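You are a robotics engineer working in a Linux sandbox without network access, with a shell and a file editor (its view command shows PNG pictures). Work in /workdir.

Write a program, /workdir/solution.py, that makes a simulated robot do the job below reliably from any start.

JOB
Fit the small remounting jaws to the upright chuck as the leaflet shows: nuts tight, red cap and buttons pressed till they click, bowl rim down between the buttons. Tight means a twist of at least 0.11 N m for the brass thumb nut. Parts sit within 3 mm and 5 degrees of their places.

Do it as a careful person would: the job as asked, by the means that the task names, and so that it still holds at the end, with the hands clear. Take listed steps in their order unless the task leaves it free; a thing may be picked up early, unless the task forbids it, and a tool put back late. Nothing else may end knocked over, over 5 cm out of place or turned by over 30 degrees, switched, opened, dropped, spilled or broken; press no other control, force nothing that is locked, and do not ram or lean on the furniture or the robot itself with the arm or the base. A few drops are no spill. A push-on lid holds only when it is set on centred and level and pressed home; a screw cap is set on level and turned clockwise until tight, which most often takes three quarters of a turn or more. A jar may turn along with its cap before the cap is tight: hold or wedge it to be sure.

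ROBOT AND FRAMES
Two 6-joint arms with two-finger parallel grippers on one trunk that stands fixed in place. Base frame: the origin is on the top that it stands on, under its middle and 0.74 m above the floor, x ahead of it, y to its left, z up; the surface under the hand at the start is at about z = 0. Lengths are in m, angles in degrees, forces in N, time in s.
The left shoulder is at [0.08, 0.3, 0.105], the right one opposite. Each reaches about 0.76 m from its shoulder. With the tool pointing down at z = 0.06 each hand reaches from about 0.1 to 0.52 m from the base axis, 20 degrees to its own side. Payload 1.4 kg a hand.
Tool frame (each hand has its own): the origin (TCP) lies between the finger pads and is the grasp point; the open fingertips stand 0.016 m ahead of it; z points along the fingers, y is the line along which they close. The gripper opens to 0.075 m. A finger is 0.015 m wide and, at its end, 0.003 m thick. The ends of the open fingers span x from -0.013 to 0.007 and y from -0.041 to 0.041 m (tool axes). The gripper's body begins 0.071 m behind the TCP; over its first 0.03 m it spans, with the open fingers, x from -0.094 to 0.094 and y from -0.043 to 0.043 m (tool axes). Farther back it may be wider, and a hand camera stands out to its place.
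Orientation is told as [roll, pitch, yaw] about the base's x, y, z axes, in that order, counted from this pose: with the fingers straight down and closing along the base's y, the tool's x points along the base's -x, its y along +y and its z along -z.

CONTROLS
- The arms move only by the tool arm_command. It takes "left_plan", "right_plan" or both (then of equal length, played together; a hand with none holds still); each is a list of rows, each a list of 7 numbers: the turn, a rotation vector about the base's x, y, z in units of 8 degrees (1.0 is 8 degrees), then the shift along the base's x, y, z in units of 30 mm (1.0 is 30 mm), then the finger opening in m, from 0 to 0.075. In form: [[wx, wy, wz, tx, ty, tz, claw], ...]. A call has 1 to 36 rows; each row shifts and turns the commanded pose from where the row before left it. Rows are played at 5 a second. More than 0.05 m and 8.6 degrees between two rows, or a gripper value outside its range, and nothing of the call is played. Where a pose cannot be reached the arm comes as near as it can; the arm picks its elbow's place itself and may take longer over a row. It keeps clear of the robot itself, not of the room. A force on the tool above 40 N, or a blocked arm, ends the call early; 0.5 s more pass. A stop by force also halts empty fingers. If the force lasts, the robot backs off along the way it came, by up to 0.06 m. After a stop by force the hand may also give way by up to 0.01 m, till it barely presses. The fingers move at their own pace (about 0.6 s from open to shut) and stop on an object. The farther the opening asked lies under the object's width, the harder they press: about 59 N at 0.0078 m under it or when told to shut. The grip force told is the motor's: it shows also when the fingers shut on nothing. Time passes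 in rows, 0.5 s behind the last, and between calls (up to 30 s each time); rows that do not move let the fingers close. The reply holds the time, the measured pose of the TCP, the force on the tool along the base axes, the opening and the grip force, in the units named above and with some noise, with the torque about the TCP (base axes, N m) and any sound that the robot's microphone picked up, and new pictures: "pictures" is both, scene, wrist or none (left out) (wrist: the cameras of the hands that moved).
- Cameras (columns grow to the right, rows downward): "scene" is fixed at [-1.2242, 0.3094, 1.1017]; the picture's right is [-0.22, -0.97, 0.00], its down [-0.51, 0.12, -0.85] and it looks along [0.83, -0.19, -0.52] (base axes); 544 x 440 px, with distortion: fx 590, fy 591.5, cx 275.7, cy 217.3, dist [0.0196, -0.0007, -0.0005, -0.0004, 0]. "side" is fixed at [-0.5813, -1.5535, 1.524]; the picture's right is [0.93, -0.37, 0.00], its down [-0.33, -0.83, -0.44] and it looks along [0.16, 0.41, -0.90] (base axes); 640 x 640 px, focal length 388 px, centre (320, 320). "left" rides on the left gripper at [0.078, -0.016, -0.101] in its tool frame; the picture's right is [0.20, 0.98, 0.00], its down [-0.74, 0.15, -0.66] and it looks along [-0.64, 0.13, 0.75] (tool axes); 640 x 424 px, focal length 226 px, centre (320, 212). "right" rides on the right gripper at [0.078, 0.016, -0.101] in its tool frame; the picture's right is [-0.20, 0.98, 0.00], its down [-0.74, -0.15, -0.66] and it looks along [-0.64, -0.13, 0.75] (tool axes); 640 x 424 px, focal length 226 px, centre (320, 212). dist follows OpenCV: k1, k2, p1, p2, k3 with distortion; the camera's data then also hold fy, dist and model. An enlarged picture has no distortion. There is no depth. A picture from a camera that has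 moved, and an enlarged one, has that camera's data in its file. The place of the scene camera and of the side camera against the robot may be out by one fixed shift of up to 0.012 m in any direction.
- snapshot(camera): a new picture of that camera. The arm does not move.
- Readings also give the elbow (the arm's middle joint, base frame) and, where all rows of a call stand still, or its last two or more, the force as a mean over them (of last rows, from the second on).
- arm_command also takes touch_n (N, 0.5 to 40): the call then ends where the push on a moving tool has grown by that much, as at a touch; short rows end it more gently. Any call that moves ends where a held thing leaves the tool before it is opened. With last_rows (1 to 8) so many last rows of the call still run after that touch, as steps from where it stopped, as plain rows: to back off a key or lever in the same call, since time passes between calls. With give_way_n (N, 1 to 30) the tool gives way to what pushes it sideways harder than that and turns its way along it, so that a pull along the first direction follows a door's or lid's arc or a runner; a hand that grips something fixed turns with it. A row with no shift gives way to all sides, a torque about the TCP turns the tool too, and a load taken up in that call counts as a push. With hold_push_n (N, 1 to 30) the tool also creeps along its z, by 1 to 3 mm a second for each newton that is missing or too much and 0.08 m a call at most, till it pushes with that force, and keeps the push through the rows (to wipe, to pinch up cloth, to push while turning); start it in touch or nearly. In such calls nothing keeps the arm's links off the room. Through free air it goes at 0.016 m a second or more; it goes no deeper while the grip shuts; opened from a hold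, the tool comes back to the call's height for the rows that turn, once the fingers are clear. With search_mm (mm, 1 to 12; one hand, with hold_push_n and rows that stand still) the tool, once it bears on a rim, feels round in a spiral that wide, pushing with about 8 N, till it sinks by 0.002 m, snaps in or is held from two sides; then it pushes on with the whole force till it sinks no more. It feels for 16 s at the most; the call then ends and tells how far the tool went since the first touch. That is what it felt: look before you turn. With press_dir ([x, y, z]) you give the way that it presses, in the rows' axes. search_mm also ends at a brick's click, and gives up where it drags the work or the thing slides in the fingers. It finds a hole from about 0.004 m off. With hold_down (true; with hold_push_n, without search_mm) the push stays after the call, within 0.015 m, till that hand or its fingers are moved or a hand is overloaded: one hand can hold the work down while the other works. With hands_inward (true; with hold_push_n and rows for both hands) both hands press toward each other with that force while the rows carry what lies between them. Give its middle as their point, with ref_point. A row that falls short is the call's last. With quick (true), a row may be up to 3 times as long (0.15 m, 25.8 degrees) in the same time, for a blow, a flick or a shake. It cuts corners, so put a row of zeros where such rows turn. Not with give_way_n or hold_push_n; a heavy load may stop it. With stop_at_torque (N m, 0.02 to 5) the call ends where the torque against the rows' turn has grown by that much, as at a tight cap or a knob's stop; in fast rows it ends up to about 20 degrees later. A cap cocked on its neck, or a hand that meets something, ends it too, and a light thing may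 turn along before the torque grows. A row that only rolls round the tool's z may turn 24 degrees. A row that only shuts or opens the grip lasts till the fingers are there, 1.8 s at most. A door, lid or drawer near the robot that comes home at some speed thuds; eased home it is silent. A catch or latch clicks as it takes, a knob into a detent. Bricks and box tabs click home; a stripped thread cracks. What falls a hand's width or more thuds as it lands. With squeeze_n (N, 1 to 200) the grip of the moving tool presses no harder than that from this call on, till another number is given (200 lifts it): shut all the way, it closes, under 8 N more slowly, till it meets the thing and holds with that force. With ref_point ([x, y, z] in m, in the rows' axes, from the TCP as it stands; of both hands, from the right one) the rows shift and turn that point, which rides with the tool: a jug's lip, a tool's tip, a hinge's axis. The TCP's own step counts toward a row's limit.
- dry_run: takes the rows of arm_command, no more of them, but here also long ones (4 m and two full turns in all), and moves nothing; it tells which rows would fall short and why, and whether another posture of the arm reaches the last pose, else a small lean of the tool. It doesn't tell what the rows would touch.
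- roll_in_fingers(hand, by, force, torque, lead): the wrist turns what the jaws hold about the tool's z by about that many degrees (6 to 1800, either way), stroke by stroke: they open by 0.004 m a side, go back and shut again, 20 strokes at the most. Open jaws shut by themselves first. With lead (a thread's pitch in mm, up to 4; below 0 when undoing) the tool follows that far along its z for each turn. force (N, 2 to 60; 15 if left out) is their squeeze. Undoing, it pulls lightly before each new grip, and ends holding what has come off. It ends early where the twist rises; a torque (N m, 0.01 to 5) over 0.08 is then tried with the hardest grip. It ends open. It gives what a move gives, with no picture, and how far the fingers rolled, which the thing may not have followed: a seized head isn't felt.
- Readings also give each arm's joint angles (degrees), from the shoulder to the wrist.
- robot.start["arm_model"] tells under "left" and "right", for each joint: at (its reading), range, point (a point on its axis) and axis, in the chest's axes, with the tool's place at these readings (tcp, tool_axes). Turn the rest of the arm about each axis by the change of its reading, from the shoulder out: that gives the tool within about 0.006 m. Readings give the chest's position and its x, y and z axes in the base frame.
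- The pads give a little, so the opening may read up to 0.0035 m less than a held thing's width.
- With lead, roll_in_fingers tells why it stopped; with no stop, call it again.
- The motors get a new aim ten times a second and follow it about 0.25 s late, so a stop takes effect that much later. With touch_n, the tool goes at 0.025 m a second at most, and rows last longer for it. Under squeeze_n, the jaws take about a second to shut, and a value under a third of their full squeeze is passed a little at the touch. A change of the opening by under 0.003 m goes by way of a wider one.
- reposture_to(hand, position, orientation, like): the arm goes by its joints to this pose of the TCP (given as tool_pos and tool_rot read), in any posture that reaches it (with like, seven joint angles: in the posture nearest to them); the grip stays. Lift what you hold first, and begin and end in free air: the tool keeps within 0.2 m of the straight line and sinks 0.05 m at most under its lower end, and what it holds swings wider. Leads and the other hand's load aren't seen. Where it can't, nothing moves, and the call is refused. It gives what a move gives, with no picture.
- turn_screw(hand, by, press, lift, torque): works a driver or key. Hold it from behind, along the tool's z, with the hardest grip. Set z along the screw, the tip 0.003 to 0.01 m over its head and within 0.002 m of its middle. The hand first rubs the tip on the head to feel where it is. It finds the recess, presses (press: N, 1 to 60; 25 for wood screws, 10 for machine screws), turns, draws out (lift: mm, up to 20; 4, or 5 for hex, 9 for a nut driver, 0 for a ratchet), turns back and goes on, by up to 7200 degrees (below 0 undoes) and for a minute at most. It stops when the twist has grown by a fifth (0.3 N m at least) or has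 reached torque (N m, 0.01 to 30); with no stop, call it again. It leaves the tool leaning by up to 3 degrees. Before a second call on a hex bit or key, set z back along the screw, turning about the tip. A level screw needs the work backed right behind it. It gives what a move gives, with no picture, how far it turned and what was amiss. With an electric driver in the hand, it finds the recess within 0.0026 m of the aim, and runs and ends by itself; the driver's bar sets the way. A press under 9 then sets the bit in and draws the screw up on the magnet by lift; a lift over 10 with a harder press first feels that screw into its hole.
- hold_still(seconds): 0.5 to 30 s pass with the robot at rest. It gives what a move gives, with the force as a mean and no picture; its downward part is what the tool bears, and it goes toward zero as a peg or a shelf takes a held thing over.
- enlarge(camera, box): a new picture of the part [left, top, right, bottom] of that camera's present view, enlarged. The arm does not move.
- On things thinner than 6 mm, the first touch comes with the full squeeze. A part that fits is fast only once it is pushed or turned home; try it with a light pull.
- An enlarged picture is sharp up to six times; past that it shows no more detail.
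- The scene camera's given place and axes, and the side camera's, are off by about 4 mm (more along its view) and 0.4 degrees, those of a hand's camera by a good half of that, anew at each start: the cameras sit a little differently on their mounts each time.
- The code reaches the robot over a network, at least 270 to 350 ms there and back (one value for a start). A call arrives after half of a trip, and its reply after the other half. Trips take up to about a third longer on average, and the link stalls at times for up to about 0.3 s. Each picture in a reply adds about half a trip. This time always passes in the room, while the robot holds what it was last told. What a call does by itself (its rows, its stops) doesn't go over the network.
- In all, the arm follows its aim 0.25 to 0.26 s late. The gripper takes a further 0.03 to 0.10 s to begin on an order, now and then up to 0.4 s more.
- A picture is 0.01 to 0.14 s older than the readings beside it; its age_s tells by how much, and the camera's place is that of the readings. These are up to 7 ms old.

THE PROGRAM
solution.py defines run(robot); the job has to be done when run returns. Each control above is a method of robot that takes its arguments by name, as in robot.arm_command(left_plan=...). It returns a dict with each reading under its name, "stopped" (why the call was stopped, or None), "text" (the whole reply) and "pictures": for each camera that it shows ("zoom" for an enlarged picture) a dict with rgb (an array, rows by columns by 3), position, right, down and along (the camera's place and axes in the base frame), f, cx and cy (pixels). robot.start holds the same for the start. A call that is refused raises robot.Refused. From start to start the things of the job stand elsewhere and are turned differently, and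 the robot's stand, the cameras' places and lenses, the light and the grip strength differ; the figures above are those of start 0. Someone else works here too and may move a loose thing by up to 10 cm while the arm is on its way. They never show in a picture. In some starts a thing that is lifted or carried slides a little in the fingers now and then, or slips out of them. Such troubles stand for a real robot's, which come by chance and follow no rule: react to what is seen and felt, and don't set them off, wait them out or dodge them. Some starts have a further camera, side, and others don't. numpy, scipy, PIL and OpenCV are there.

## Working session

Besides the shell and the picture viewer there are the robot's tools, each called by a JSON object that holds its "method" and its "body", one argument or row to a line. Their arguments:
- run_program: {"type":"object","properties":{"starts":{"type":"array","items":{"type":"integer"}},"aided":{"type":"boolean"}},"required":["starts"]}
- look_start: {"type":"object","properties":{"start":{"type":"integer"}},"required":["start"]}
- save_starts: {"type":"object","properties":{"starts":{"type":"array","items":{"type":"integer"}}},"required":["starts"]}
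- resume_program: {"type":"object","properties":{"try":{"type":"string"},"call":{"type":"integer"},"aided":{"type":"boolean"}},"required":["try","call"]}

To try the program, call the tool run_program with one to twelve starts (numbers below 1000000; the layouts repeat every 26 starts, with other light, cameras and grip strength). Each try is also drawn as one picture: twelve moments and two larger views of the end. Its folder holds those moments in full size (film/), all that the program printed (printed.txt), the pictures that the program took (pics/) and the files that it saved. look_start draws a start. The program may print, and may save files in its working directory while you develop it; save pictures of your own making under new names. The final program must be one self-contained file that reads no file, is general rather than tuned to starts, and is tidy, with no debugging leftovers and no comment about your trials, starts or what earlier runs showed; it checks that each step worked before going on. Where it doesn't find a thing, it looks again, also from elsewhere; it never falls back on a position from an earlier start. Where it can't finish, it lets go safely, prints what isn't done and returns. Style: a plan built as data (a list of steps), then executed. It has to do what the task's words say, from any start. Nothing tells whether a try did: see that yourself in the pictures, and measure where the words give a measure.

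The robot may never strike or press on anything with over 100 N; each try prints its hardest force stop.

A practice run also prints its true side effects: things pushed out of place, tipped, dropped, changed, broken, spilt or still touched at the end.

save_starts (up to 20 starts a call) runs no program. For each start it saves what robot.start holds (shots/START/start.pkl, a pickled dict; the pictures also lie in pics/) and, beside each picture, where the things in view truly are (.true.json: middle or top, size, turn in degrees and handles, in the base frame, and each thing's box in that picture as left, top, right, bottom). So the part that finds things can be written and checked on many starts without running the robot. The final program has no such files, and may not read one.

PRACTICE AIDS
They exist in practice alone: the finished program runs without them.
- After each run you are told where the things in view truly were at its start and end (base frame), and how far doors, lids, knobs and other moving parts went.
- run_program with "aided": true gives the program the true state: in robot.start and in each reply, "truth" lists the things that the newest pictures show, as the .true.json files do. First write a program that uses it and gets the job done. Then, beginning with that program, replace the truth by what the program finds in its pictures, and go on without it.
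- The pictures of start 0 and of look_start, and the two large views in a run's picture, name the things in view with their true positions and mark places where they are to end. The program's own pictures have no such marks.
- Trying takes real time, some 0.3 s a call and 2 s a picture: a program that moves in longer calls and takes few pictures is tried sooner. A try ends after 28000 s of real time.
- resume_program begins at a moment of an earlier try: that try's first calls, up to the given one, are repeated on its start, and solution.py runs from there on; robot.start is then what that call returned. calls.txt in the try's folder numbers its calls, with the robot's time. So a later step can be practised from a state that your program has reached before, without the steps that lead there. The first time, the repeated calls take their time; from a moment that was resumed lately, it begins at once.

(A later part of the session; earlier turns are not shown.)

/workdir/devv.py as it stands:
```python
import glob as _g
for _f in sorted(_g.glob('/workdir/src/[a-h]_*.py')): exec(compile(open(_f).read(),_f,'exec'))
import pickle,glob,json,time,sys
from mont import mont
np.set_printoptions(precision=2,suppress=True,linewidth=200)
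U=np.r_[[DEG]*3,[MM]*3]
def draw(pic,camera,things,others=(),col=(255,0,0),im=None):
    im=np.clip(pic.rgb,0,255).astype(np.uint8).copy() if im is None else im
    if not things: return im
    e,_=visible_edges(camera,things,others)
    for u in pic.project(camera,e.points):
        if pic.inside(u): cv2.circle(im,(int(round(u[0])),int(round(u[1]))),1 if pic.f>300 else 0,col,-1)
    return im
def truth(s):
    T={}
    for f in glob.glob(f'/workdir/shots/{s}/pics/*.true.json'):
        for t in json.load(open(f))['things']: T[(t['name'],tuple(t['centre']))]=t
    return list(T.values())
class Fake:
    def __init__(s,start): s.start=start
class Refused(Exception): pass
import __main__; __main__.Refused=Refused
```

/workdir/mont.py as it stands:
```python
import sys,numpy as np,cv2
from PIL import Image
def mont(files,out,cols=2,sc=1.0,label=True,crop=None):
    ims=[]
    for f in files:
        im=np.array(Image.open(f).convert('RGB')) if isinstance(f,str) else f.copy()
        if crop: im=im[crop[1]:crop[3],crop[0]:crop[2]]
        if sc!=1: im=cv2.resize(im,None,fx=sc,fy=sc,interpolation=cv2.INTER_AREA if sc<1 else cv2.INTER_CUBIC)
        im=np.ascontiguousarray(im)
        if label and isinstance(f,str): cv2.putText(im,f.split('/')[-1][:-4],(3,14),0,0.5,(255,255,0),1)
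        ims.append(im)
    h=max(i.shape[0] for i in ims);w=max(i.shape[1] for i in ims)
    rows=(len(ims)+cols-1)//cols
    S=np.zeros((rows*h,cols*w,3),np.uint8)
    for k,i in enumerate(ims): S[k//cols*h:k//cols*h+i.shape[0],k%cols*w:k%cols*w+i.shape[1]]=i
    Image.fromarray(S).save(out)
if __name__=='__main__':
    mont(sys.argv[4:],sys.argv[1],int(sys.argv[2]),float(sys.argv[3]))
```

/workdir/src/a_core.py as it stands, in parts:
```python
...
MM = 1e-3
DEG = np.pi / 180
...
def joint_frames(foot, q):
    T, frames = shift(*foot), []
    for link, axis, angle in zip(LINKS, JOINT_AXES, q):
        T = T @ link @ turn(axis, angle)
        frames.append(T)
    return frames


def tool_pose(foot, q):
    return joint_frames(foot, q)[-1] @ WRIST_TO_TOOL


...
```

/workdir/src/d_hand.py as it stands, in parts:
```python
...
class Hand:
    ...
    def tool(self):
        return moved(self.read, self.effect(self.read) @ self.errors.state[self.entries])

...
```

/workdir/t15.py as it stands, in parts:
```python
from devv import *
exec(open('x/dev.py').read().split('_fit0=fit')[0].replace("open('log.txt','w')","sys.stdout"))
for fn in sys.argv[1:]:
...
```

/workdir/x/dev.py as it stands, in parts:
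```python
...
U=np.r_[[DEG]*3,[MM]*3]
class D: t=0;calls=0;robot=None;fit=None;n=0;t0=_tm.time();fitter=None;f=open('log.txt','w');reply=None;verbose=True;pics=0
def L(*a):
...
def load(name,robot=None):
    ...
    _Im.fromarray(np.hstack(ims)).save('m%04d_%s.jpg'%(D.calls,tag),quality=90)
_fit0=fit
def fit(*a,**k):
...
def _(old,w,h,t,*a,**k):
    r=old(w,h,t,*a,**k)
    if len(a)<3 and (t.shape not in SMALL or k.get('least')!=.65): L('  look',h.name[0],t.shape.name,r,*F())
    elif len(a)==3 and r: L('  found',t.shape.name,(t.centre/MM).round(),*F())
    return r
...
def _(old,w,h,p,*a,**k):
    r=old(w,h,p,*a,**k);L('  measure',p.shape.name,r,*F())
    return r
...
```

{"method": "run_program", "body": {
  "starts": [21,20,3,12]
}}

```text
start 21: the program ran to its end; ended at 1091 s after 623 calls; force stops 0; side effects: none; picture: runs/034_start21/film.png
truly, at the start (base frame, m): small plywood quarter middle [0.058, -0.167, 0.006], turned -168.0 degrees; small plywood quarter middle [0.312, -0.298, 0.006], turned -66.0 degrees; small plywood quarter middle [0.434, -0.295, 0.006], turned -96.0 degrees; small plywood quarter middle [0.426, 0.068, 0.006], turned -93.0 degrees; rough ash bowl middle [0.47, 0.304, 0.032], turned -55.0 degrees; red dust cap middle [0.257, 0.024, 0.023], turned -83.0 degrees; brass thumb nut middle [0.195, 0.186, 0.025], turned -83.0 degrees; black jaw button middle [0.237, 0.191, 0.021], turned -83.0 degrees; black jaw button middle [0.279, 0.196, 0.021], turned -83.0 degrees; brass thumb nut middle [0.2, 0.144, 0.025], turned -83.0 degrees; black jaw button middle [0.242, 0.149, 0.021], turned -83.0 degrees; black jaw button middle [0.284, 0.154, 0.021], turned -83.0 degrees; brass thumb nut middle [0.205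, 0.103, 0.025], turned -83.0 degrees; black jaw button middle [0.247, 0.108, 0.021], turned -83.0 degrees; black jaw button middle [0.289, 0.113, 0.021], turned -83.0 degrees; brass thumb nut middle [0.21, 0.061, 0.025], turned -83.0 degrees
truly, at the end (base frame, m): small plywood quarter middle [0.356, -0.11, 0.078], turned -90.0 degrees; small plywood quarter middle [0.298, -0.052, 0.078], turned 0.0 degrees; small plywood quarter middle [0.24, -0.11, 0.078], turned 90.0 degrees; small plywood quarter middle [0.298, -0.168, 0.078], turned -180.0 degrees; rough ash bowl middle [0.47, 0.304, 0.032], turned -55.0 degrees; red dust cap middle [0.298, -0.11, 0.07], turned -91.0 degrees; brass thumb nut middle [0.195, 0.184, 0.025], turned -83.0 degrees; black jaw button middle [0.235, 0.152, 0.027], turned -29.0 degrees; black jaw button middle [0.26, 0.021, 0.013], turned 129.0 degrees; brass thumb nut middle [0.201, 0.144, 0.025], turned -84.0 degrees; black jaw button middle [0.245, 0.126, 0.027], turned -3.0 degrees; black jaw button middle [0.288, 0.15, 0.031], turned -83.0 degrees; brass thumb nut middle [0.27, 0.01, 0.025], turned -76.0 degrees; black jaw button middle [0.449, 0.038, 0.009], turned -162.0 degrees; black jaw button middle [0.435, -0.122, 0.009], turned -65.0 degrees; brass thumb nut middle [0.344, -0.11, 0.097], turned -73.0 degrees
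Trying again: the left hand stopped: out of reach
Trying again: the left hand stopped: stopped in row 2 (left hand): the arm was blocked; the commanded pose is now the measured one
Trying again: a quarter doesn't go into its place
Trying again: a quarter doesn't go into its place
Trying again: a quarter doesn't go into its place

start 20: the program ran to its end; ended at 633 s after 282 calls; force stops 0; side effects: none; picture: runs/034_start20/film.png
truly, at the start (base frame, m): small plywood quarter middle [0.165, -0.216, 0.006], turned 2.0 degrees; small plywood quarter middle [0.148, -0.405, 0.006], turned -10.0 degrees; small plywood quarter middle [0.355, -0.388, 0.006], turned 119.0 degrees; small plywood quarter middle [0.396, 0.132, 0.006], turned -91.0 degrees; rough ash bowl middle [0.572, 0.218, 0.032], turned -102.0 degrees; leaflet middle [0.643, -0.16, 0.133], turned -90.0 degrees; button board middle [0.239, 0.034, 0.009], turned -106.0 degrees; padauk wedge middle [0.363, -0.615, 0.012], turned -90.0 degrees; maple wedge middle [0.293, -0.615, 0.012], turned -90.0 degrees; walnut floor disc middle [0.503, -0.65, 0.012], turned -90.0 degrees; maple wedge middle [0.363, -0.7, 0.012], turned -90.0 degrees; walnut wedge middle [0.293, -0.7, 0.012], turned -90.0 degrees
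truly, at the end (base frame, m): small plywood quarter middle [0.348, -0.102, 0.078], turned 0.0 degrees; small plywood quarter middle [0.348, -0.218, 0.078], turned -180.0 degrees; small plywood quarter middle [0.29, -0.16, 0.078], turned 90.0 degrees; small plywood quarter middle [0.406, -0.16, 0.078], turned -90.0 degrees; rough ash bowl middle [0.572, 0.218, 0.032], turned -102.0 degrees; red dust cap middle [0.348, -0.16, 0.063], turned -114.0 degrees; brass thumb nut middle [0.291, -0.073, 0.007], turned -73.0 degrees; black jaw button middle [0.46, -0.085, 0.009], turned -81.0 degrees; black jaw button middle [0.35, -0.081, 0.009], turned 46.0 degrees; brass thumb nut middle [0.21, 0.084, 0.025], turned -106.0 degrees; black jaw button middle [0.25, 0.023, 0.027], turned 168.0 degrees; black jaw button middle [0.245, -0.174, 0.013], turned 78.0 degrees; brass thumb nut middle [0.244, -0.043, 0.025], turned -99.0 degrees; black jaw button middle [0.247, -0.018, 0.027], turned -176.0 degrees; black jaw button middle [0.284, 0.034, 0.027], turned -6.0 degrees; brass thumb nut middle [0.252, -0.111, 0.007], turned 89.0 degrees
Trying again: a quarter is not where it was
Trying again: a quarter doesn't sit in its place
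Trying again: the right hand stopped: stopped in row 7 (right hand): the held thing left the tool; the commanded pose is now the measured one

start 3: the program ran to its end; ended at 576 s after 232 calls; force stops 0; side effects: none; picture: runs/034_start3/film.png
truly, at the start (base frame, m): small plywood quarter middle [0.213, -0.364, 0.006], turned 2.0 degrees; small plywood quarter middle [0.17, -0.036, 0.006], turned 151.0 degrees; small plywood quarter middle [0.394, -0.261, 0.006], turned -69.0 degrees; small plywood quarter middle [0.439, 0.074, 0.006], turned -90.0 degrees; rough ash bowl middle [0.551, 0.264, 0.032], turned -109.0 degrees; red dust cap middle [0.317, 0.084, 0.023], turned -81.0 degrees; brass thumb nut middle [0.233, 0.244, 0.025], turned -127.0 degrees; black jaw button middle [0.291, 0.25, 0.021], turned -81.0 degrees; black jaw button middle [0.333, 0.256, 0.021], turned -81.0 degrees; brass thumb nut middle [0.256, 0.202, 0.025], turned -81.0 degrees; black jaw button middle [0.298, 0.208, 0.021], turned -81.0 degrees; black jaw button middle [0.339, 0.215, 0.021], turned -81.0 degrees; brass thumb nut middle [0.262, 0.161, 0.025], turned -81.0 degrees; black jaw button middle [0.304, 0.167, 0.021], turned -81.0 degrees; black jaw button middle [0.345, 0.173, 0.021], turned -81.0 degrees; brass thumb nut middle [0.269, 0.119, 0.025], turned -81.0 degrees
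truly, at the end (base frame, m): small plywood quarter middle [0.24, -0.11, 0.078], turned 90.0 degrees; small plywood quarter middle [0.356, -0.11, 0.078], turned -90.0 degrees; small plywood quarter middle [0.298, -0.168, 0.078], turned 180.0 degrees; small plywood quarter middle [0.298, -0.052, 0.078], turned 0.0 degrees; rough ash bowl middle [0.551, 0.264, 0.032], turned -109.0 degrees; red dust cap middle [0.298, -0.11, 0.075], turned -115.0 degrees; brass thumb nut middle [0.231, 0.026, 0.007], turned -143.0 degrees; black jaw button middle [0.237, 0.078, 0.009], turned -38.0 degrees; black jaw button middle [0.396, 0.017, 0.009], turned 135.0 degrees; brass thumb nut middle [0.253, 0.204, 0.025], turned -82.0 degrees; black jaw button middle [0.179, 0.099, 0.009], turned 34.0 degrees; black jaw button middle [0.44, 0.205, 0.009], turned 16.0 degrees; brass thumb nut middle [0.282, 0.023, 0.007], turned -73.0 degrees; black jaw button middle [0.339, 0.135, 0.031], turned -88.0 degrees; brass thumb nut middle [0.286, 0.0, 0.007], turned -70.0 degrees; black jaw button middle [0.296, -0.129, 0.081], turned 169.0 degrees
Trying again: a quarter is not where it was

start 12: the program ran to its end; ended at 555 s after 237 calls; force stops 0; side effects: rj nut3 on the floor; picture: runs/034_start12/film.png
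truly, at the start (base frame, m): small plywood quarter middle [0.143, -0.162, 0.006], turned 128.0 degrees; small plywood quarter middle [0.324, -0.236, 0.006], turned -110.0 degrees; small plywood quarter middle [0.437, -0.316, 0.006], turned -96.0 degrees; small plywood quarter middle [0.466, 0.178, 0.006], turned -100.0 degrees; rough ash bowl middle [0.399, 0.381, 0.032], turned -107.0 degrees; red dust cap middle [0.273, 0.04, 0.023], turned -84.0 degrees; brass thumb nut middle [0.214, 0.203, 0.025], turned -84.0 degrees; black jaw button middle [0.256, 0.207, 0.021], turned -84.0 degrees; black jaw button middle [0.298, 0.212, 0.021], turned -84.0 degrees; brass thumb nut middle [0.218, 0.161, 0.025], turned -84.0 degrees; black jaw button middle [0.26, 0.165, 0.021], turned -84.0 degrees; black jaw button middle [0.302, 0.17, 0.021], turned -84.0 degrees; brass thumb nut middle [0.223, 0.119, 0.025], turned -84.0 degrees; black jaw button middle [0.265, 0.124, 0.021], turned -84.0 degrees; black jaw button middle [0.306, 0.128, 0.021], turned -84.0 degrees; brass thumb nut middle [0.227, 0.077, 0.025], turned -84.0 degrees
truly, at the end (base frame, m): small plywood quarter middle [0.29, -0.06, 0.078], turned 90.0 degrees; small plywood quarter middle [0.406, -0.06, 0.078], turned -90.0 degrees; small plywood quarter middle [0.348, -0.118, 0.078], turned -180.0 degrees; small plywood quarter middle [0.348, -0.002, 0.078], turned 0.0 degrees; rough ash bowl middle [0.399, 0.381, 0.032], turned -107.0 degrees; red dust cap middle [0.274, 0.041, 0.023], turned -84.0 degrees; brass thumb nut middle [0.313, 0.015, 0.011], turned -177.0 degrees; black jaw button middle [0.282, 0.124, 0.027], turned 5.0 degrees; black jaw button middle [0.34, 0.143, 0.009], turned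 86.0 degrees; brass thumb nut middle [0.363, 0.018, 0.089], turned -45.0 degrees; black jaw button middle [0.409, 0.062, 0.013], turned 51.0 degrees; black jaw button middle [0.27, -0.104, 0.014], turned 35.0 degrees; brass thumb nut middle [0.363, -0.041, 0.083], turned 173.0 degrees; black jaw button middle [0.26, 0.117, 0.027], turned -26.0 degrees; black jaw button middle [0.233, 0.105, 0.027], turned 178.0 degrees; black jaw button middle [0.31, -0.138, 0.009], turned 99.0 degrees
```

```bash
cd /workdir; grep -hE "DROP|TROUBLE" runs/034_start20/log.txt | cut -c1-110; echo; ls runs/034_start20/m*view* | tr '\n' ' '; python3 - <<'E'
import glob
from mont import mont
fs=[]
for s in (20,12,21,3):
    p=sorted(glob.glob(f'runs/034_start{s}/pics/*_[lr]*t.png'),key=lambda f:int(f.split('/')[-1].split('_')[0]))
    fs+=[p[-1],p[-5]]
mont(fs,'v/a.png',2,1)
E
```

```text
  77.2 #15 TROUBLE a quarter is not where it was
 123.8 #44 TROUBLE a quarter doesn't sit in its place
 263.5 #126 TROUBLE the right hand stopped: stopped in row 7 (right hand): the held thing left the tool; the c
 332.3 #159 DROP cap 15 20 [ 322. -134.  144.]
 350.3 #167 DROP nut 7 14 [249. -70. 139.]
 367.1 #175 DROP nut 7 14 [239. -29. 140.]
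 384.1 #184 DROP nut 2 15 [205.  91. 117.]
 400.4 #192 DROP nut 10 16 [271. -36. 136.]
 417.6 #200 DROP button 9 11 [313. -81. 146.]
 434.6 #209 DROP button 2 13 [275.  25. 106.]
 451.5 #217 DROP button 12 13 [ 271. -189.  145.]
 469.7 #226 DROP button 6 13 [242.   9. 147.]
 488.3 #235 DROP button 11 13 [ 268. -128.  145.]
 504.6 #243 DROP button 6 15 [253.  46. 152.]
 524.0 #253 DROP button 10 17 [359. -40. 145.]
 544.2 #263 DROP button 11 15 [384. -62. 147.]

runs/034_start20/m0265_view.jpg runs/034_start20/m0266_view.jpg runs/034_start20/m0267_view.jpg runs/034_start20/m0268_view.jpg runs/034_start20/m0270_view.jpg runs/034_start20/m0271_view.jpg runs/034_start20/m0272_view.jpg runs/034_start20/m0273_view.jpg runs/034_start20/m0274_view.jpg runs/034_start20/m0275_view.jpg runs/034_start20/m0277_view.jpg runs/034_start20/m0278_view.jpg runs/034_start20/m0280_view.jpg runs/034_start20/m0281_view.jpg 
```

View /workdir/v/a.png

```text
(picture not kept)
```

```bash
cd /workdir
grep -E "PICK|PUT|TROUBLE|confirm|<<" runs/034_start21/log.txt | head -32 | cut -c1-200; echo; grep -B12 -A3 "doesn't sit" runs/034_start20/log.txt | cut -c1-150
```

```text
  69.2 #12 PICK right quarter [ 320. -291.    6.] tilt 5 q [ -5.   3.  36. -42.  -3. -59.] real 93
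  83.5 #19 PUT right [ 301. -103.   72.]
 101.5 #30   confirm quarter True [ 0.6 -0.8  2.8] lean 3.8
 101.5 #30 PICK right quarter [427.  76.   6.] tilt 20 q [ 43.  55. -43. -28.  15.  45.] real 143
 116.8 #37 PUT right [ 301. -103.   72.]
 144.1 #56   confirm quarter True [1.2 0.6 2.6] lean 4.2
 144.1 #56 PICK left quarter [  62. -164.    6.] tilt 20 q [-83.  36.  -9. -38. -18. -47.] real 217
 169.2 #67 PUT left [ 301. -103.   72.]
 218.2 #95    << ['left hand out of reach, approached as far as the arm can: row 3 (row 3: joint 4 at its end (1 is at the shoulder); short by 0.009 m and 3.0 degrees)']
 218.2 #95 TROUBLE the left hand stopped: out of reach
 220.3 #97 PUT left [ 302. -104.   72.]
 238.5 #109    << ['stopped in row 2 (left hand): the arm was blocked; the commanded pose is now the measured one']
 238.5 #109 TROUBLE the left hand stopped: stopped in row 2 (left hand): the arm was blocked; the commanded pose is now the measured one
 240.9 #111 PUT left [ 302. -105.   72.]
 382.8 #216 TROUBLE a quarter doesn't go into its place
 384.9 #218 PUT left [ 302. -104.   72.]
 516.7 #313 TROUBLE a quarter doesn't go into its place
 518.9 #315 PUT left [ 303. -104.   72.]
 646.0 #404 TROUBLE a quarter doesn't go into its place
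 648.1 #406 PUT left [ 303. -104.   72.]
 727.2 #466   confirm quarter True [ 0.2 -0.4  2.9] lean 4.1
 727.2 #466 PICK right quarter [ 442. -287.    6.] tilt 5 q [ -4.  26.   6. -33.  -3. -90.] real 1287
 749.1 #474 PUT right [ 302. -104.   72.]
 773.0 #488   confirm quarter True [1.2 0.3 2.6] lean 4.0
 773.0 #488 PICK right cap [260.  29.  23.] tilt 5 q [ 58.  30.  -4. -31.   2.   3.] real 1350
 791.5 #497 PICK right nut [213.  65.  25.] tilt 5 q [ 67.  33.  -8. -30.   1.  -5.] real 1376
 808.4 #505 PICK right nut [207. 107.  25.] tilt 5 q [ 70.  42. -23. -24.   2.   6.] real 1400
 826.3 #514    << ['heard: thud']
 826.3 #514 PICK right nut [202. 148.  25.] tilt 12 q [ 72.  44. -28. -29.   2.   4.] real 1425
 844.6 #524    << ['heard: thud']
 844.6 #524 PICK right nut [196. 190.  25.] tilt 20 q [ 74.  45. -29. -37.   2.   2.] real 1448
 859.6 #532 PICK right button [296.  76.  21.] tilt 5 q [ 58.  45. -28. -22.   2.   4.] real 1469

 111.1 #35   hold True q0.97 n168 [ 0.01  0.01 -0.22  0.03 -0.01  0.01] op 0.0593
 111.1 #35   look r chuck True q0.74 n87 [-0.03  0.01 -0.08  0.17 -0.16 -0.02]
 111.1 #35   aim tip [ 0.12  1.1  24.77] lean 0.3
 113.1 #37   hold True q0.97 n168 [ 0.04  0.02 -0.24  0.01  0.01 -0.  ] op 0.0593
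 113.1 #37   look r chuck True q0.85 n100 [-0.07  0.08 -0.14 -0.04 -0.91 -0.01]
 113.1 #37   aim tip [-0.31  0.76 24.96] lean 0.2
 117.7 #39   press 3 F [1.18, 0.86, 3.77] off [ 0.42 -0.92  1.64  1.3   4.68]
 119.3 #40   press 7 F [-0.53, -0.36, 4.04] off [ 0.46 -0.83  1.63  1.67  2.99]
 123.8 #43   put -> False
 123.8 #44   look r chuck True q0.45 n161 [-0.04  0.22 -0.19  0.06 -0.58  0.5 ]
 123.8 #44   measure quarter True q0.97 n177 [ 5.23  0.63  0.54 -0.83 -0.19  5.66]
 123.8 #44   confirm quarter False [0.9 0.2 6.3] lean 5.3
 123.8 #44 TROUBLE a quarter doesn't sit in its place
 126.9 #46 PICK right quarter [ 280. -165.   84.] tilt 7 q [ 37.  -1.  21. -26.   5.  54.] real 180
 132.7 #49   look r quarter True q0.92 n165 [-0.04  0.2  -0.22  0.64  0.93 -0.53]
 135.7 #50   steer miss [ 0.07  0.03  0.21 -0.94  0.79  1.08] dq [ 0.21 -0.13 -0.12  0.22  0.08 -0.  ] lead [ 0.09  0.56  0.49 -0.59  0.44 -0.29] F [0
```

```bash
cd /workdir; sed -n '/#67 PUT/,/#135 /p' runs/034_start21/log.txt | grep -vE "look . chuck True|hold True" | cut -c1-140 | head -60; ls runs/034_start21/m01[0-3]*
```

```text
 169.2 #67 PUT left [ 301. -103.   72.]
 176.2 #70   aim tip [-96.78   0.84  45.66] lean 15.9
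 180.2 #72   aim tip [-84.76   6.38  42.86] lean 14.1
 182.4 #74   aim tip [-86.74   5.68  43.84] lean 9.5
 184.5 #76   aim tip [-88.21   5.74  43.77] lean 5.4
 187.2 #78   aim tip [-103.4    10.71   47.41] lean 7.9
 189.2 #80   aim tip [-92.37  13.97  50.57] lean 12.8
 196.7 #82   press 3 F [-8.17, -2.79, 8.11] off [   0.09   28.06 -143.27   19.37   33.89]
 198.5 #83   press 7 F [-8.14, -1.63, 10.23] off [  -0.17   28.46 -143.15   19.69   33.06]
 206.4 #86   aim tip [-131.8    -3.21   25.07] lean 23.7
 208.9 #88   aim tip [-133.12   -3.75   22.46] lean 14.0
 211.2 #90   aim tip [-136.07   -0.22   20.43] lean 8.2
 213.5 #92   aim tip [-132.     15.2    30.75] lean 16.7
 215.9 #94   aim tip [-96.81  12.42  83.85] lean 30.4
 218.2 #95    << ['left hand out of reach, approached as far as the arm can: row 3 (row 3: joint 4 at its end (1 is at the shoulder); short 
 218.2 #95 TROUBLE the left hand stopped: out of reach
 220.3 #97 PUT left [ 302. -104.   72.]
 225.8 #100   aim tip [-73.65  16.96  48.66] lean 12.3
 229.9 #102   aim tip [-74.92  23.8   34.64] lean 13.7
 231.9 #104   aim tip [-79.41  29.87  26.61] lean 23.4
 234.0 #106   aim tip [-79.24  30.26  26.78] lean 21.7
 236.0 #108   aim tip [-78.26  29.96  27.93] lean 21.5
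 238.5 #109    << ['stopped in row 2 (left hand): the arm was blocked; the commanded pose is now the measured one']
 238.5 #109 TROUBLE the left hand stopped: stopped in row 2 (left hand): the arm was blocked; the commanded pose is now the measured one
 240.9 #111 PUT left [ 302. -105.   72.]
 246.2 #114   aim tip [20.58 -6.05 24.94] lean 2.4
 248.8 #116   aim tip [ 1.32  1.23 23.76] lean 0.2
 250.9 #118   aim tip [ 0.31  0.3  23.85] lean 0.5
 253.0 #120   aim tip [-0.31 -0.32 24.19] lean 0.7
 255.0 #122   aim tip [ 0.56  0.17 24.18] lean 0.4
 257.0 #124   aim tip [ 0.19  0.04 24.25] lean 0.5
 261.8 #126   press 3 F [1.11, -0.8, 6.63] off [-1.68 -0.96  2.16 -4.16 15.5 ]
 263.8 #127   press 7 F [-0.65, 1.39, 8.4] off [-1.89 -1.21  2.52 -3.84 14.21]
 267.1 #130   aim tip [ 1.22  0.68 28.84] lean 1.1
 269.1 #132   aim tip [ 0.9  -0.67 30.95] lean 1.4
 271.2 #134   aim tip [-0.84  0.42 30.09] lean 1.1
 273.2 #136   aim tip [ 0.16 -0.72 30.88] lean 1.4
 275.2 #138   aim tip [ 0.11 -0.05 30.59] lean 1.2
 279.9 #140   press 3 F [0.04, 0.24, 7.9] off [-1.42 -0.73  1.05 -2.42 15.29]
 281.9 #141   press 7 F [0.15, 0.7, 9.77] off [-1.61 -0.98  1.9  -1.93 14.28]
 285.2 #144   aim tip [ 1.89 -0.05 28.37] lean 0.7
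 287.2 #146   aim tip [ 1.78 -0.13 28.7 ] lean 0.8
 289.3 #148   aim tip [ 1.06 -0.53 28.92] lean 0.8
 291.3 #150   aim tip [ 1.14 -0.59 28.94] lean 0.9
 293.4 #152   aim tip [ 1.2  -0.56 29.01] lean 0.9
 298.1 #154   press 3 F [0.43, -0.02, 7.75] off [-1.68 -1.03  2.64 -3.16 15.35]
 300.2 #155   press 7 F [-0.72, 1.13, 8.75] off [-1.9  -1.08  2.59 -2.93 14.19]
 303.4 #158   aim tip [ 1.97  0.76 26.45] lean 0.7
 305.6 #160   aim tip [ 0.01  0.37 26.73] lean 1.0
 307.6 #162   aim tip [-0.44  0.42 26.73] lean 1.0
 312.3 #164   press 3 F [0.77, -0.04, 7.8] off [-2.06 -0.72  1.39 -4.57 15.47]
 314.4 #165   press 7 F [-0.74, 1.38, 9.06] off [-2.09 -0.85  1.39 -4.26 14.42]
 317.7 #168   aim tip [ 2.01  0.79 24.53] lean 0.3
 319.8 #170   aim tip [ 1.01  0.31 24.61] lean 0.5
 324.6 #172   press 3 F [0.26, 0.37, 6.93] off [-1.77 -1.03  2.58 -2.85 15.14]
 326.6 #173   press 7 F [-1.5, 1.98, 9.51] off [-1.77 -1.02  2.22 -2.63 13.83]
 329.9 #176   aim tip [ 0.86  2.54 23.16] lean 0.3
 332.0 #178   aim tip [-0.93  0.08 24.46] lean 1.1
 334.1 #180   aim tip [ 0.14 -1.58 25.34] lean 1.4
 336.2 #182   aim tip [-2.26  1.25 23.6 ] lean 1.0
runs/034_start21/m0124_lined.jpg
runs/034_start21/m0138_lined.jpg
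```

```bash
cd /workdir; sed -n '/#56 PICK/,/#70 /p' runs/034_start21/log.txt | cut -c1-190; sed -n 66,72p runs/034_start21/calls.txt; ls runs/034_start21/film; ls runs/034_start21/pics | grep png | sed -n 48,66p | tr '\n' ' '
```

```text
 144.1 #56 PICK left quarter [  62. -164.    6.] tilt 20 q [-83.  36.  -9. -38. -18. -47.] real 217
 159.3 #61   look l quarter True q0.94 n158 [ 0.36  0.22 -0.3   0.6   0.26  0.21]
 162.0 #62   steer miss [-0.8  -0.21  0.05  1.27 -2.23  7.38] dq [ 0.08 -0.62 -0.62  0.4   0.1  -0.06] lead [ 0.08  0.9   0.76 -1.05 -0.4  -0.35] F [-1.0, -0.1, 0.3]
 163.5 #63   steer miss [-0.55  0.07 -0.2  -1.13 -2.1   2.88] dq [-0.12 -0.2  -0.27 -0.05 -0.15 -0.04] lead [-0.22  0.77  0.7  -0.88 -0.22  0.44] F [0.7, -0.9, 0.9]
 164.8 #64   steer miss [0.48 0.04 0.17 0.42 2.25 0.32] dq [ 0.08 -0.07  0.    0.53  0.04  0.08] lead [ 0.02  0.78  0.62 -0.08  0.57  0.34] F [0.3, 1.4, 0.6]
 166.7 #66   look l quarter True q0.94 n120 [ 0.18  0.    0.95  0.02  0.27 -0.77]
 169.2 #67   held [-0.38 -0.39 -0.5  -1.76  0.98  1.8 ] op 0.0581
 169.2 #67 PUT left [ 301. -103.   72.]
 176.2 #70   hold True q0.17 n21 [-0.33  0.72 -7.47 -3.19 -3.88  0.08] op 0.0576
66 167.2 s enlarge
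67 169.2 s arm_command
68 169.6 s dry_run
69 176.2 s arm_command
70 176.8 s enlarge
71 180.2 s arm_command
72 180.6 s enlarge
00_0s.png
01_59s.png
02_97s.png
03_139s.png
04_197s.png
05_274s.png
06_341s.png
07_470s.png
08_646s.png
09_798s.png
10_936s.png
11_1091s.png
092_zoom.png 093_left.png 094_zoom.png 095_left.png 096_zoom.png 097_left.png 098_zoom.png 100_left.png 101_zoom.png 102_left.png 103_zoom.png 109_left.png 110_zoom.png 111_left.png 113_zoom.png 114_left.png 115_zoom.png 116_left.png 117_zoom.png 
```

```bash
cd /workdir; P=runs/034_start21/pics; python3 - <<'E'
import glob,json
from mont import mont
P='runs/034_start21/'
fs=sorted(glob.glob(P+'pics/*_left.png'),key=lambda f:int(f.split('/')[-1].split('_')[0]))
fs=[f for f in fs if 60<int(f.split('/')[-1].split('_')[0])<95];print(fs)
mont(fs[:3]+[P+'film/04_197s.png'],'v/a.png',2,1)
E
```

```text
['runs/034_start21/pics/080_left.png', 'runs/034_start21/pics/085_left.png', 'runs/034_start21/pics/090_left.png', 'runs/034_start21/pics/093_left.png']
```

View /workdir/v/a.png

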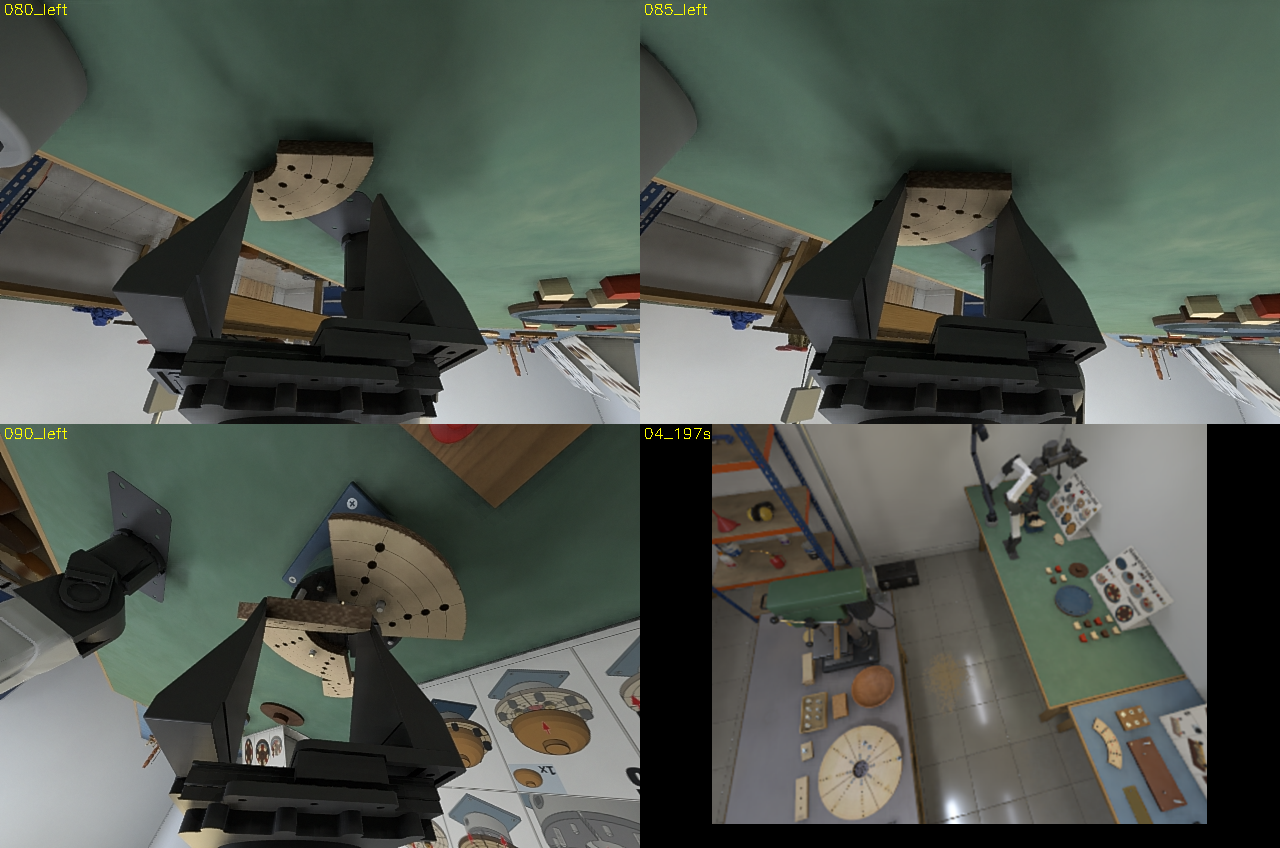

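```bash
cd /workdir; sed -n '/#67 PUT/,/#76 /p' runs/034_start21/log.txt | cut -c1-150;  python3 t14.py runs/034_start21/trouble0095.pkl; cat > t14.py <<'E'
from devv import *
exec(open('x/dev.py').read().split('_fit0=fit')[0].replace("open('log.txt','w')","sys.stdout"))
for fn in sys.argv[1:]:
    f=load(fn);w=f.world;h,q=f.goal
    print(fn[5:],h.name,'goal q',(q/DEG).round(),'q',(h.q/DEG).round(),'goal',tool_pose(h.foot,q)[:3,3]/MM,'tool',h.tool[:3,3]/MM,'lead',h.lead.T.ravel()/DEG)
    for k in w.hands: print('  ',k.name,[(T[:3,3]/MM).round().tolist() for T in joint_frames(k.foot,k.q)[2:5]],k.read[:3,3]/MM)
    print('  goal',[(T[:3,3]/MM).round().tolist() for T in joint_frames(h.foot,q)[2:5]])
E
python3 t14.py runs/034_start21/trouble0{095,109,216}.pkl; cat runs/034_start21/pics/090_left.json
```

```text
 169.2 #67 PUT left [ 301. -103.   72.]
 176.2 #70   hold True q0.17 n21 [-0.33  0.72 -7.47 -3.19 -3.88  0.08] op 0.0576
 176.2 #70   look l chuck True q0.83 n216 [-0.51 -0.59  0.63  7.43  0.79  0.8 ]
 176.2 #70   aim tip [-96.78   0.84  45.66] lean 15.9
 180.2 #72   hold True q0.21 n27 [ 0.14  0.42 20.28 -1.21 -7.82  0.02] op 0.0588
 180.2 #72   look l chuck True q0.80 n162 [-0.19 -0.59  0.53  7.05 -1.47 -1.06]
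 180.2 #72   aim tip [-84.76   6.38  42.86] lean 14.1
 182.4 #74   hold True q0.18 n24 [ 0.38 -0.33 -7.11 -4.13 -4.74 -0.03] op 0.0588
 182.4 #74   look l chuck True q0.82 n163 [-0.06 -0.4   0.41  4.    0.1  -0.14]
 182.4 #74   aim tip [-86.74   5.68  43.84] lean 9.5
 184.5 #76   hold True q0.22 n29 [-0.17  0.43 -4.21 -3.81 -2.88  0.01] op 0.0588
034_start21/trouble0095.pkl left [182.08 -63.   152.94] 0.0585
034_start21/trouble0095.pkl left goal q [-50.  37. -27. -28.  -5.  -4.] q [-77.  32. -32.  -3.  16.  12.] goal [345.39 -62.32  87.46] tool [182.08 -63.   152.94] lead [-0.25  0.81 -0.32  0.88 -0.78  0.46 -3.35  0.55 -0.45  3.25 -0.4   1.22]
   left [[97.0, 145.0, 329.0], [154.0, -93.0, 389.0], [154.0, -96.0, 315.0]] [183.5 -53.3 151.5]
   right [[31.0, -299.0, 364.0], [119.0, -304.0, 601.0], [190.0, -308.0, 620.0]] [ 362.3 -309.9  619.7]
  goal [[175.0, 161.0, 315.0], [336.0, -33.0, 330.0], [350.0, -49.0, 259.0]]
034_start21/trouble0109.pkl left goal q [-49.  37. -27. -28.  -6.  -5.] q [-60.  32. -29. -10.   3.  -6.] goal [350.07 -60.66  89.14] tool [266.6  -39.26 137.3 ] lead [-0.25  0.53 -0.6   0.88 -0.5   0.78 -1.67  0.55 -0.45  1.57 -0.4   1.52]
   left [[140.0, 163.0, 330.0], [264.0, -51.0, 378.0], [269.0, -60.0, 304.0]] [269.  -35.1 134. ]
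   right [[34.0, -299.0, 365.0], [119.0, -304.0, 602.0], [190.0, -308.0, 621.0]] [ 362.2 -310.2  622.2]
  goal [[177.0, 163.0, 315.0], [340.0, -28.0, 331.0], [355.0, -45.0, 260.0]]
034_start21/trouble0216.pkl left goal q [-49.  27.  -7. -48.  -7.  -3.] q [-49.  25.  -7. -48.  -7.  -4.] goal [353.11 -63.48  85.64] tool [353.52 -68.87 106.86] lead [-0.31  0.25 -0.54  1.34 -1.09  0.44 -0.36  0.51 -0.22  0.74 -0.4   0.16]
   left [[144.0, 201.0, 345.0], [309.0, 11.0, 331.0], [333.0, -18.0, 267.0]] [349.6 -66.  102.6]
   right [[34.0, -299.0, 365.0], [118.0, -304.0, 603.0], [189.0, -308.0, 622.0]] [ 361.3 -310.3  623.8]
  goal [[151.0, 195.0, 341.0], [315.0, 5.0, 317.0], [339.0, -21.0, 252.0]]
{"position": [0.2317, 0.0258, 0.2227], "right": [0.7249, 0.6149, -0.3104], "down": [0.6166, -0.3786, 0.6903], "along": [0.307, -0.6918, -0.6536], "f": 226.5, "cx": 320.0, "cy": 212.0, "age_s": 0.035}
```

```bash
cd /workdir; ls; wc -l src/*.py; cat build.sh
```

```text
__pycache__
build.sh
devv.py
ed.py
lay.py
lay2.py
mont.py
old
pics
runs
sheet.py
shots
sm.py
solution.py
src
src_old_013
src_old_023
src_old_026
start0
t1.py
t10.py
t11.py
t12.py
t13.py
t14.py
t15.py
t2.py
t3.py
t4.py
t5.py
t6.py
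t7.py
t8.py
t9.py
v
x
  180 src/a_core.py
  241 src/b_shapes.py
  249 src/c_vision.py
  266 src/d_hand.py
  194 src/e_world.py
  190 src/f_routes.py
  350 src/g_skills.py
   42 src/h_plan.py
 1712 total
#!/bin/bash
# usage: build.sh extra files...
cd /workdir; cat src/[a-h]_*.py "$@" > solution.py; python3 -m py_compile solution.py
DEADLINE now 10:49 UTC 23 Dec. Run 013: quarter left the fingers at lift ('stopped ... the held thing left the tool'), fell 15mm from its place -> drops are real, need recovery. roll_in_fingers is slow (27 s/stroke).
Chuck typ. (0.35,-0.15) or (0.35,-0.05). tints vs table green (logR/G, logB/G, logG): quarter(.33,-.03,.4) board(.48,-.22,-.1) bowl(.52,-.37,.08) plate(.03,.33,-.5) dark(.21,.19,-.85) cap(1.3,.05,-.7) nut(.47,-.84,.15)
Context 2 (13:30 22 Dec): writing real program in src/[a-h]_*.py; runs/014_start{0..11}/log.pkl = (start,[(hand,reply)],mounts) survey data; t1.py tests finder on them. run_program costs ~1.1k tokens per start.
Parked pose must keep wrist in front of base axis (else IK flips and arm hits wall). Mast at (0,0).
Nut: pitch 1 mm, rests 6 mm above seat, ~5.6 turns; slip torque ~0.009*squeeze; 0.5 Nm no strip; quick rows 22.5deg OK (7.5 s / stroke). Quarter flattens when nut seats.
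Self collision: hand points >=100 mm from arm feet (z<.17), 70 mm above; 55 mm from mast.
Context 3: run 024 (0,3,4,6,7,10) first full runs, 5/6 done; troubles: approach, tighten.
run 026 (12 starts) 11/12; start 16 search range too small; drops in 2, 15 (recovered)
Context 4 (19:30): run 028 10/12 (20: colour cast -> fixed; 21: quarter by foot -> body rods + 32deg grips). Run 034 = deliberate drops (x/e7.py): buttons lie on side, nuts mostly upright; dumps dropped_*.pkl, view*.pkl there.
```

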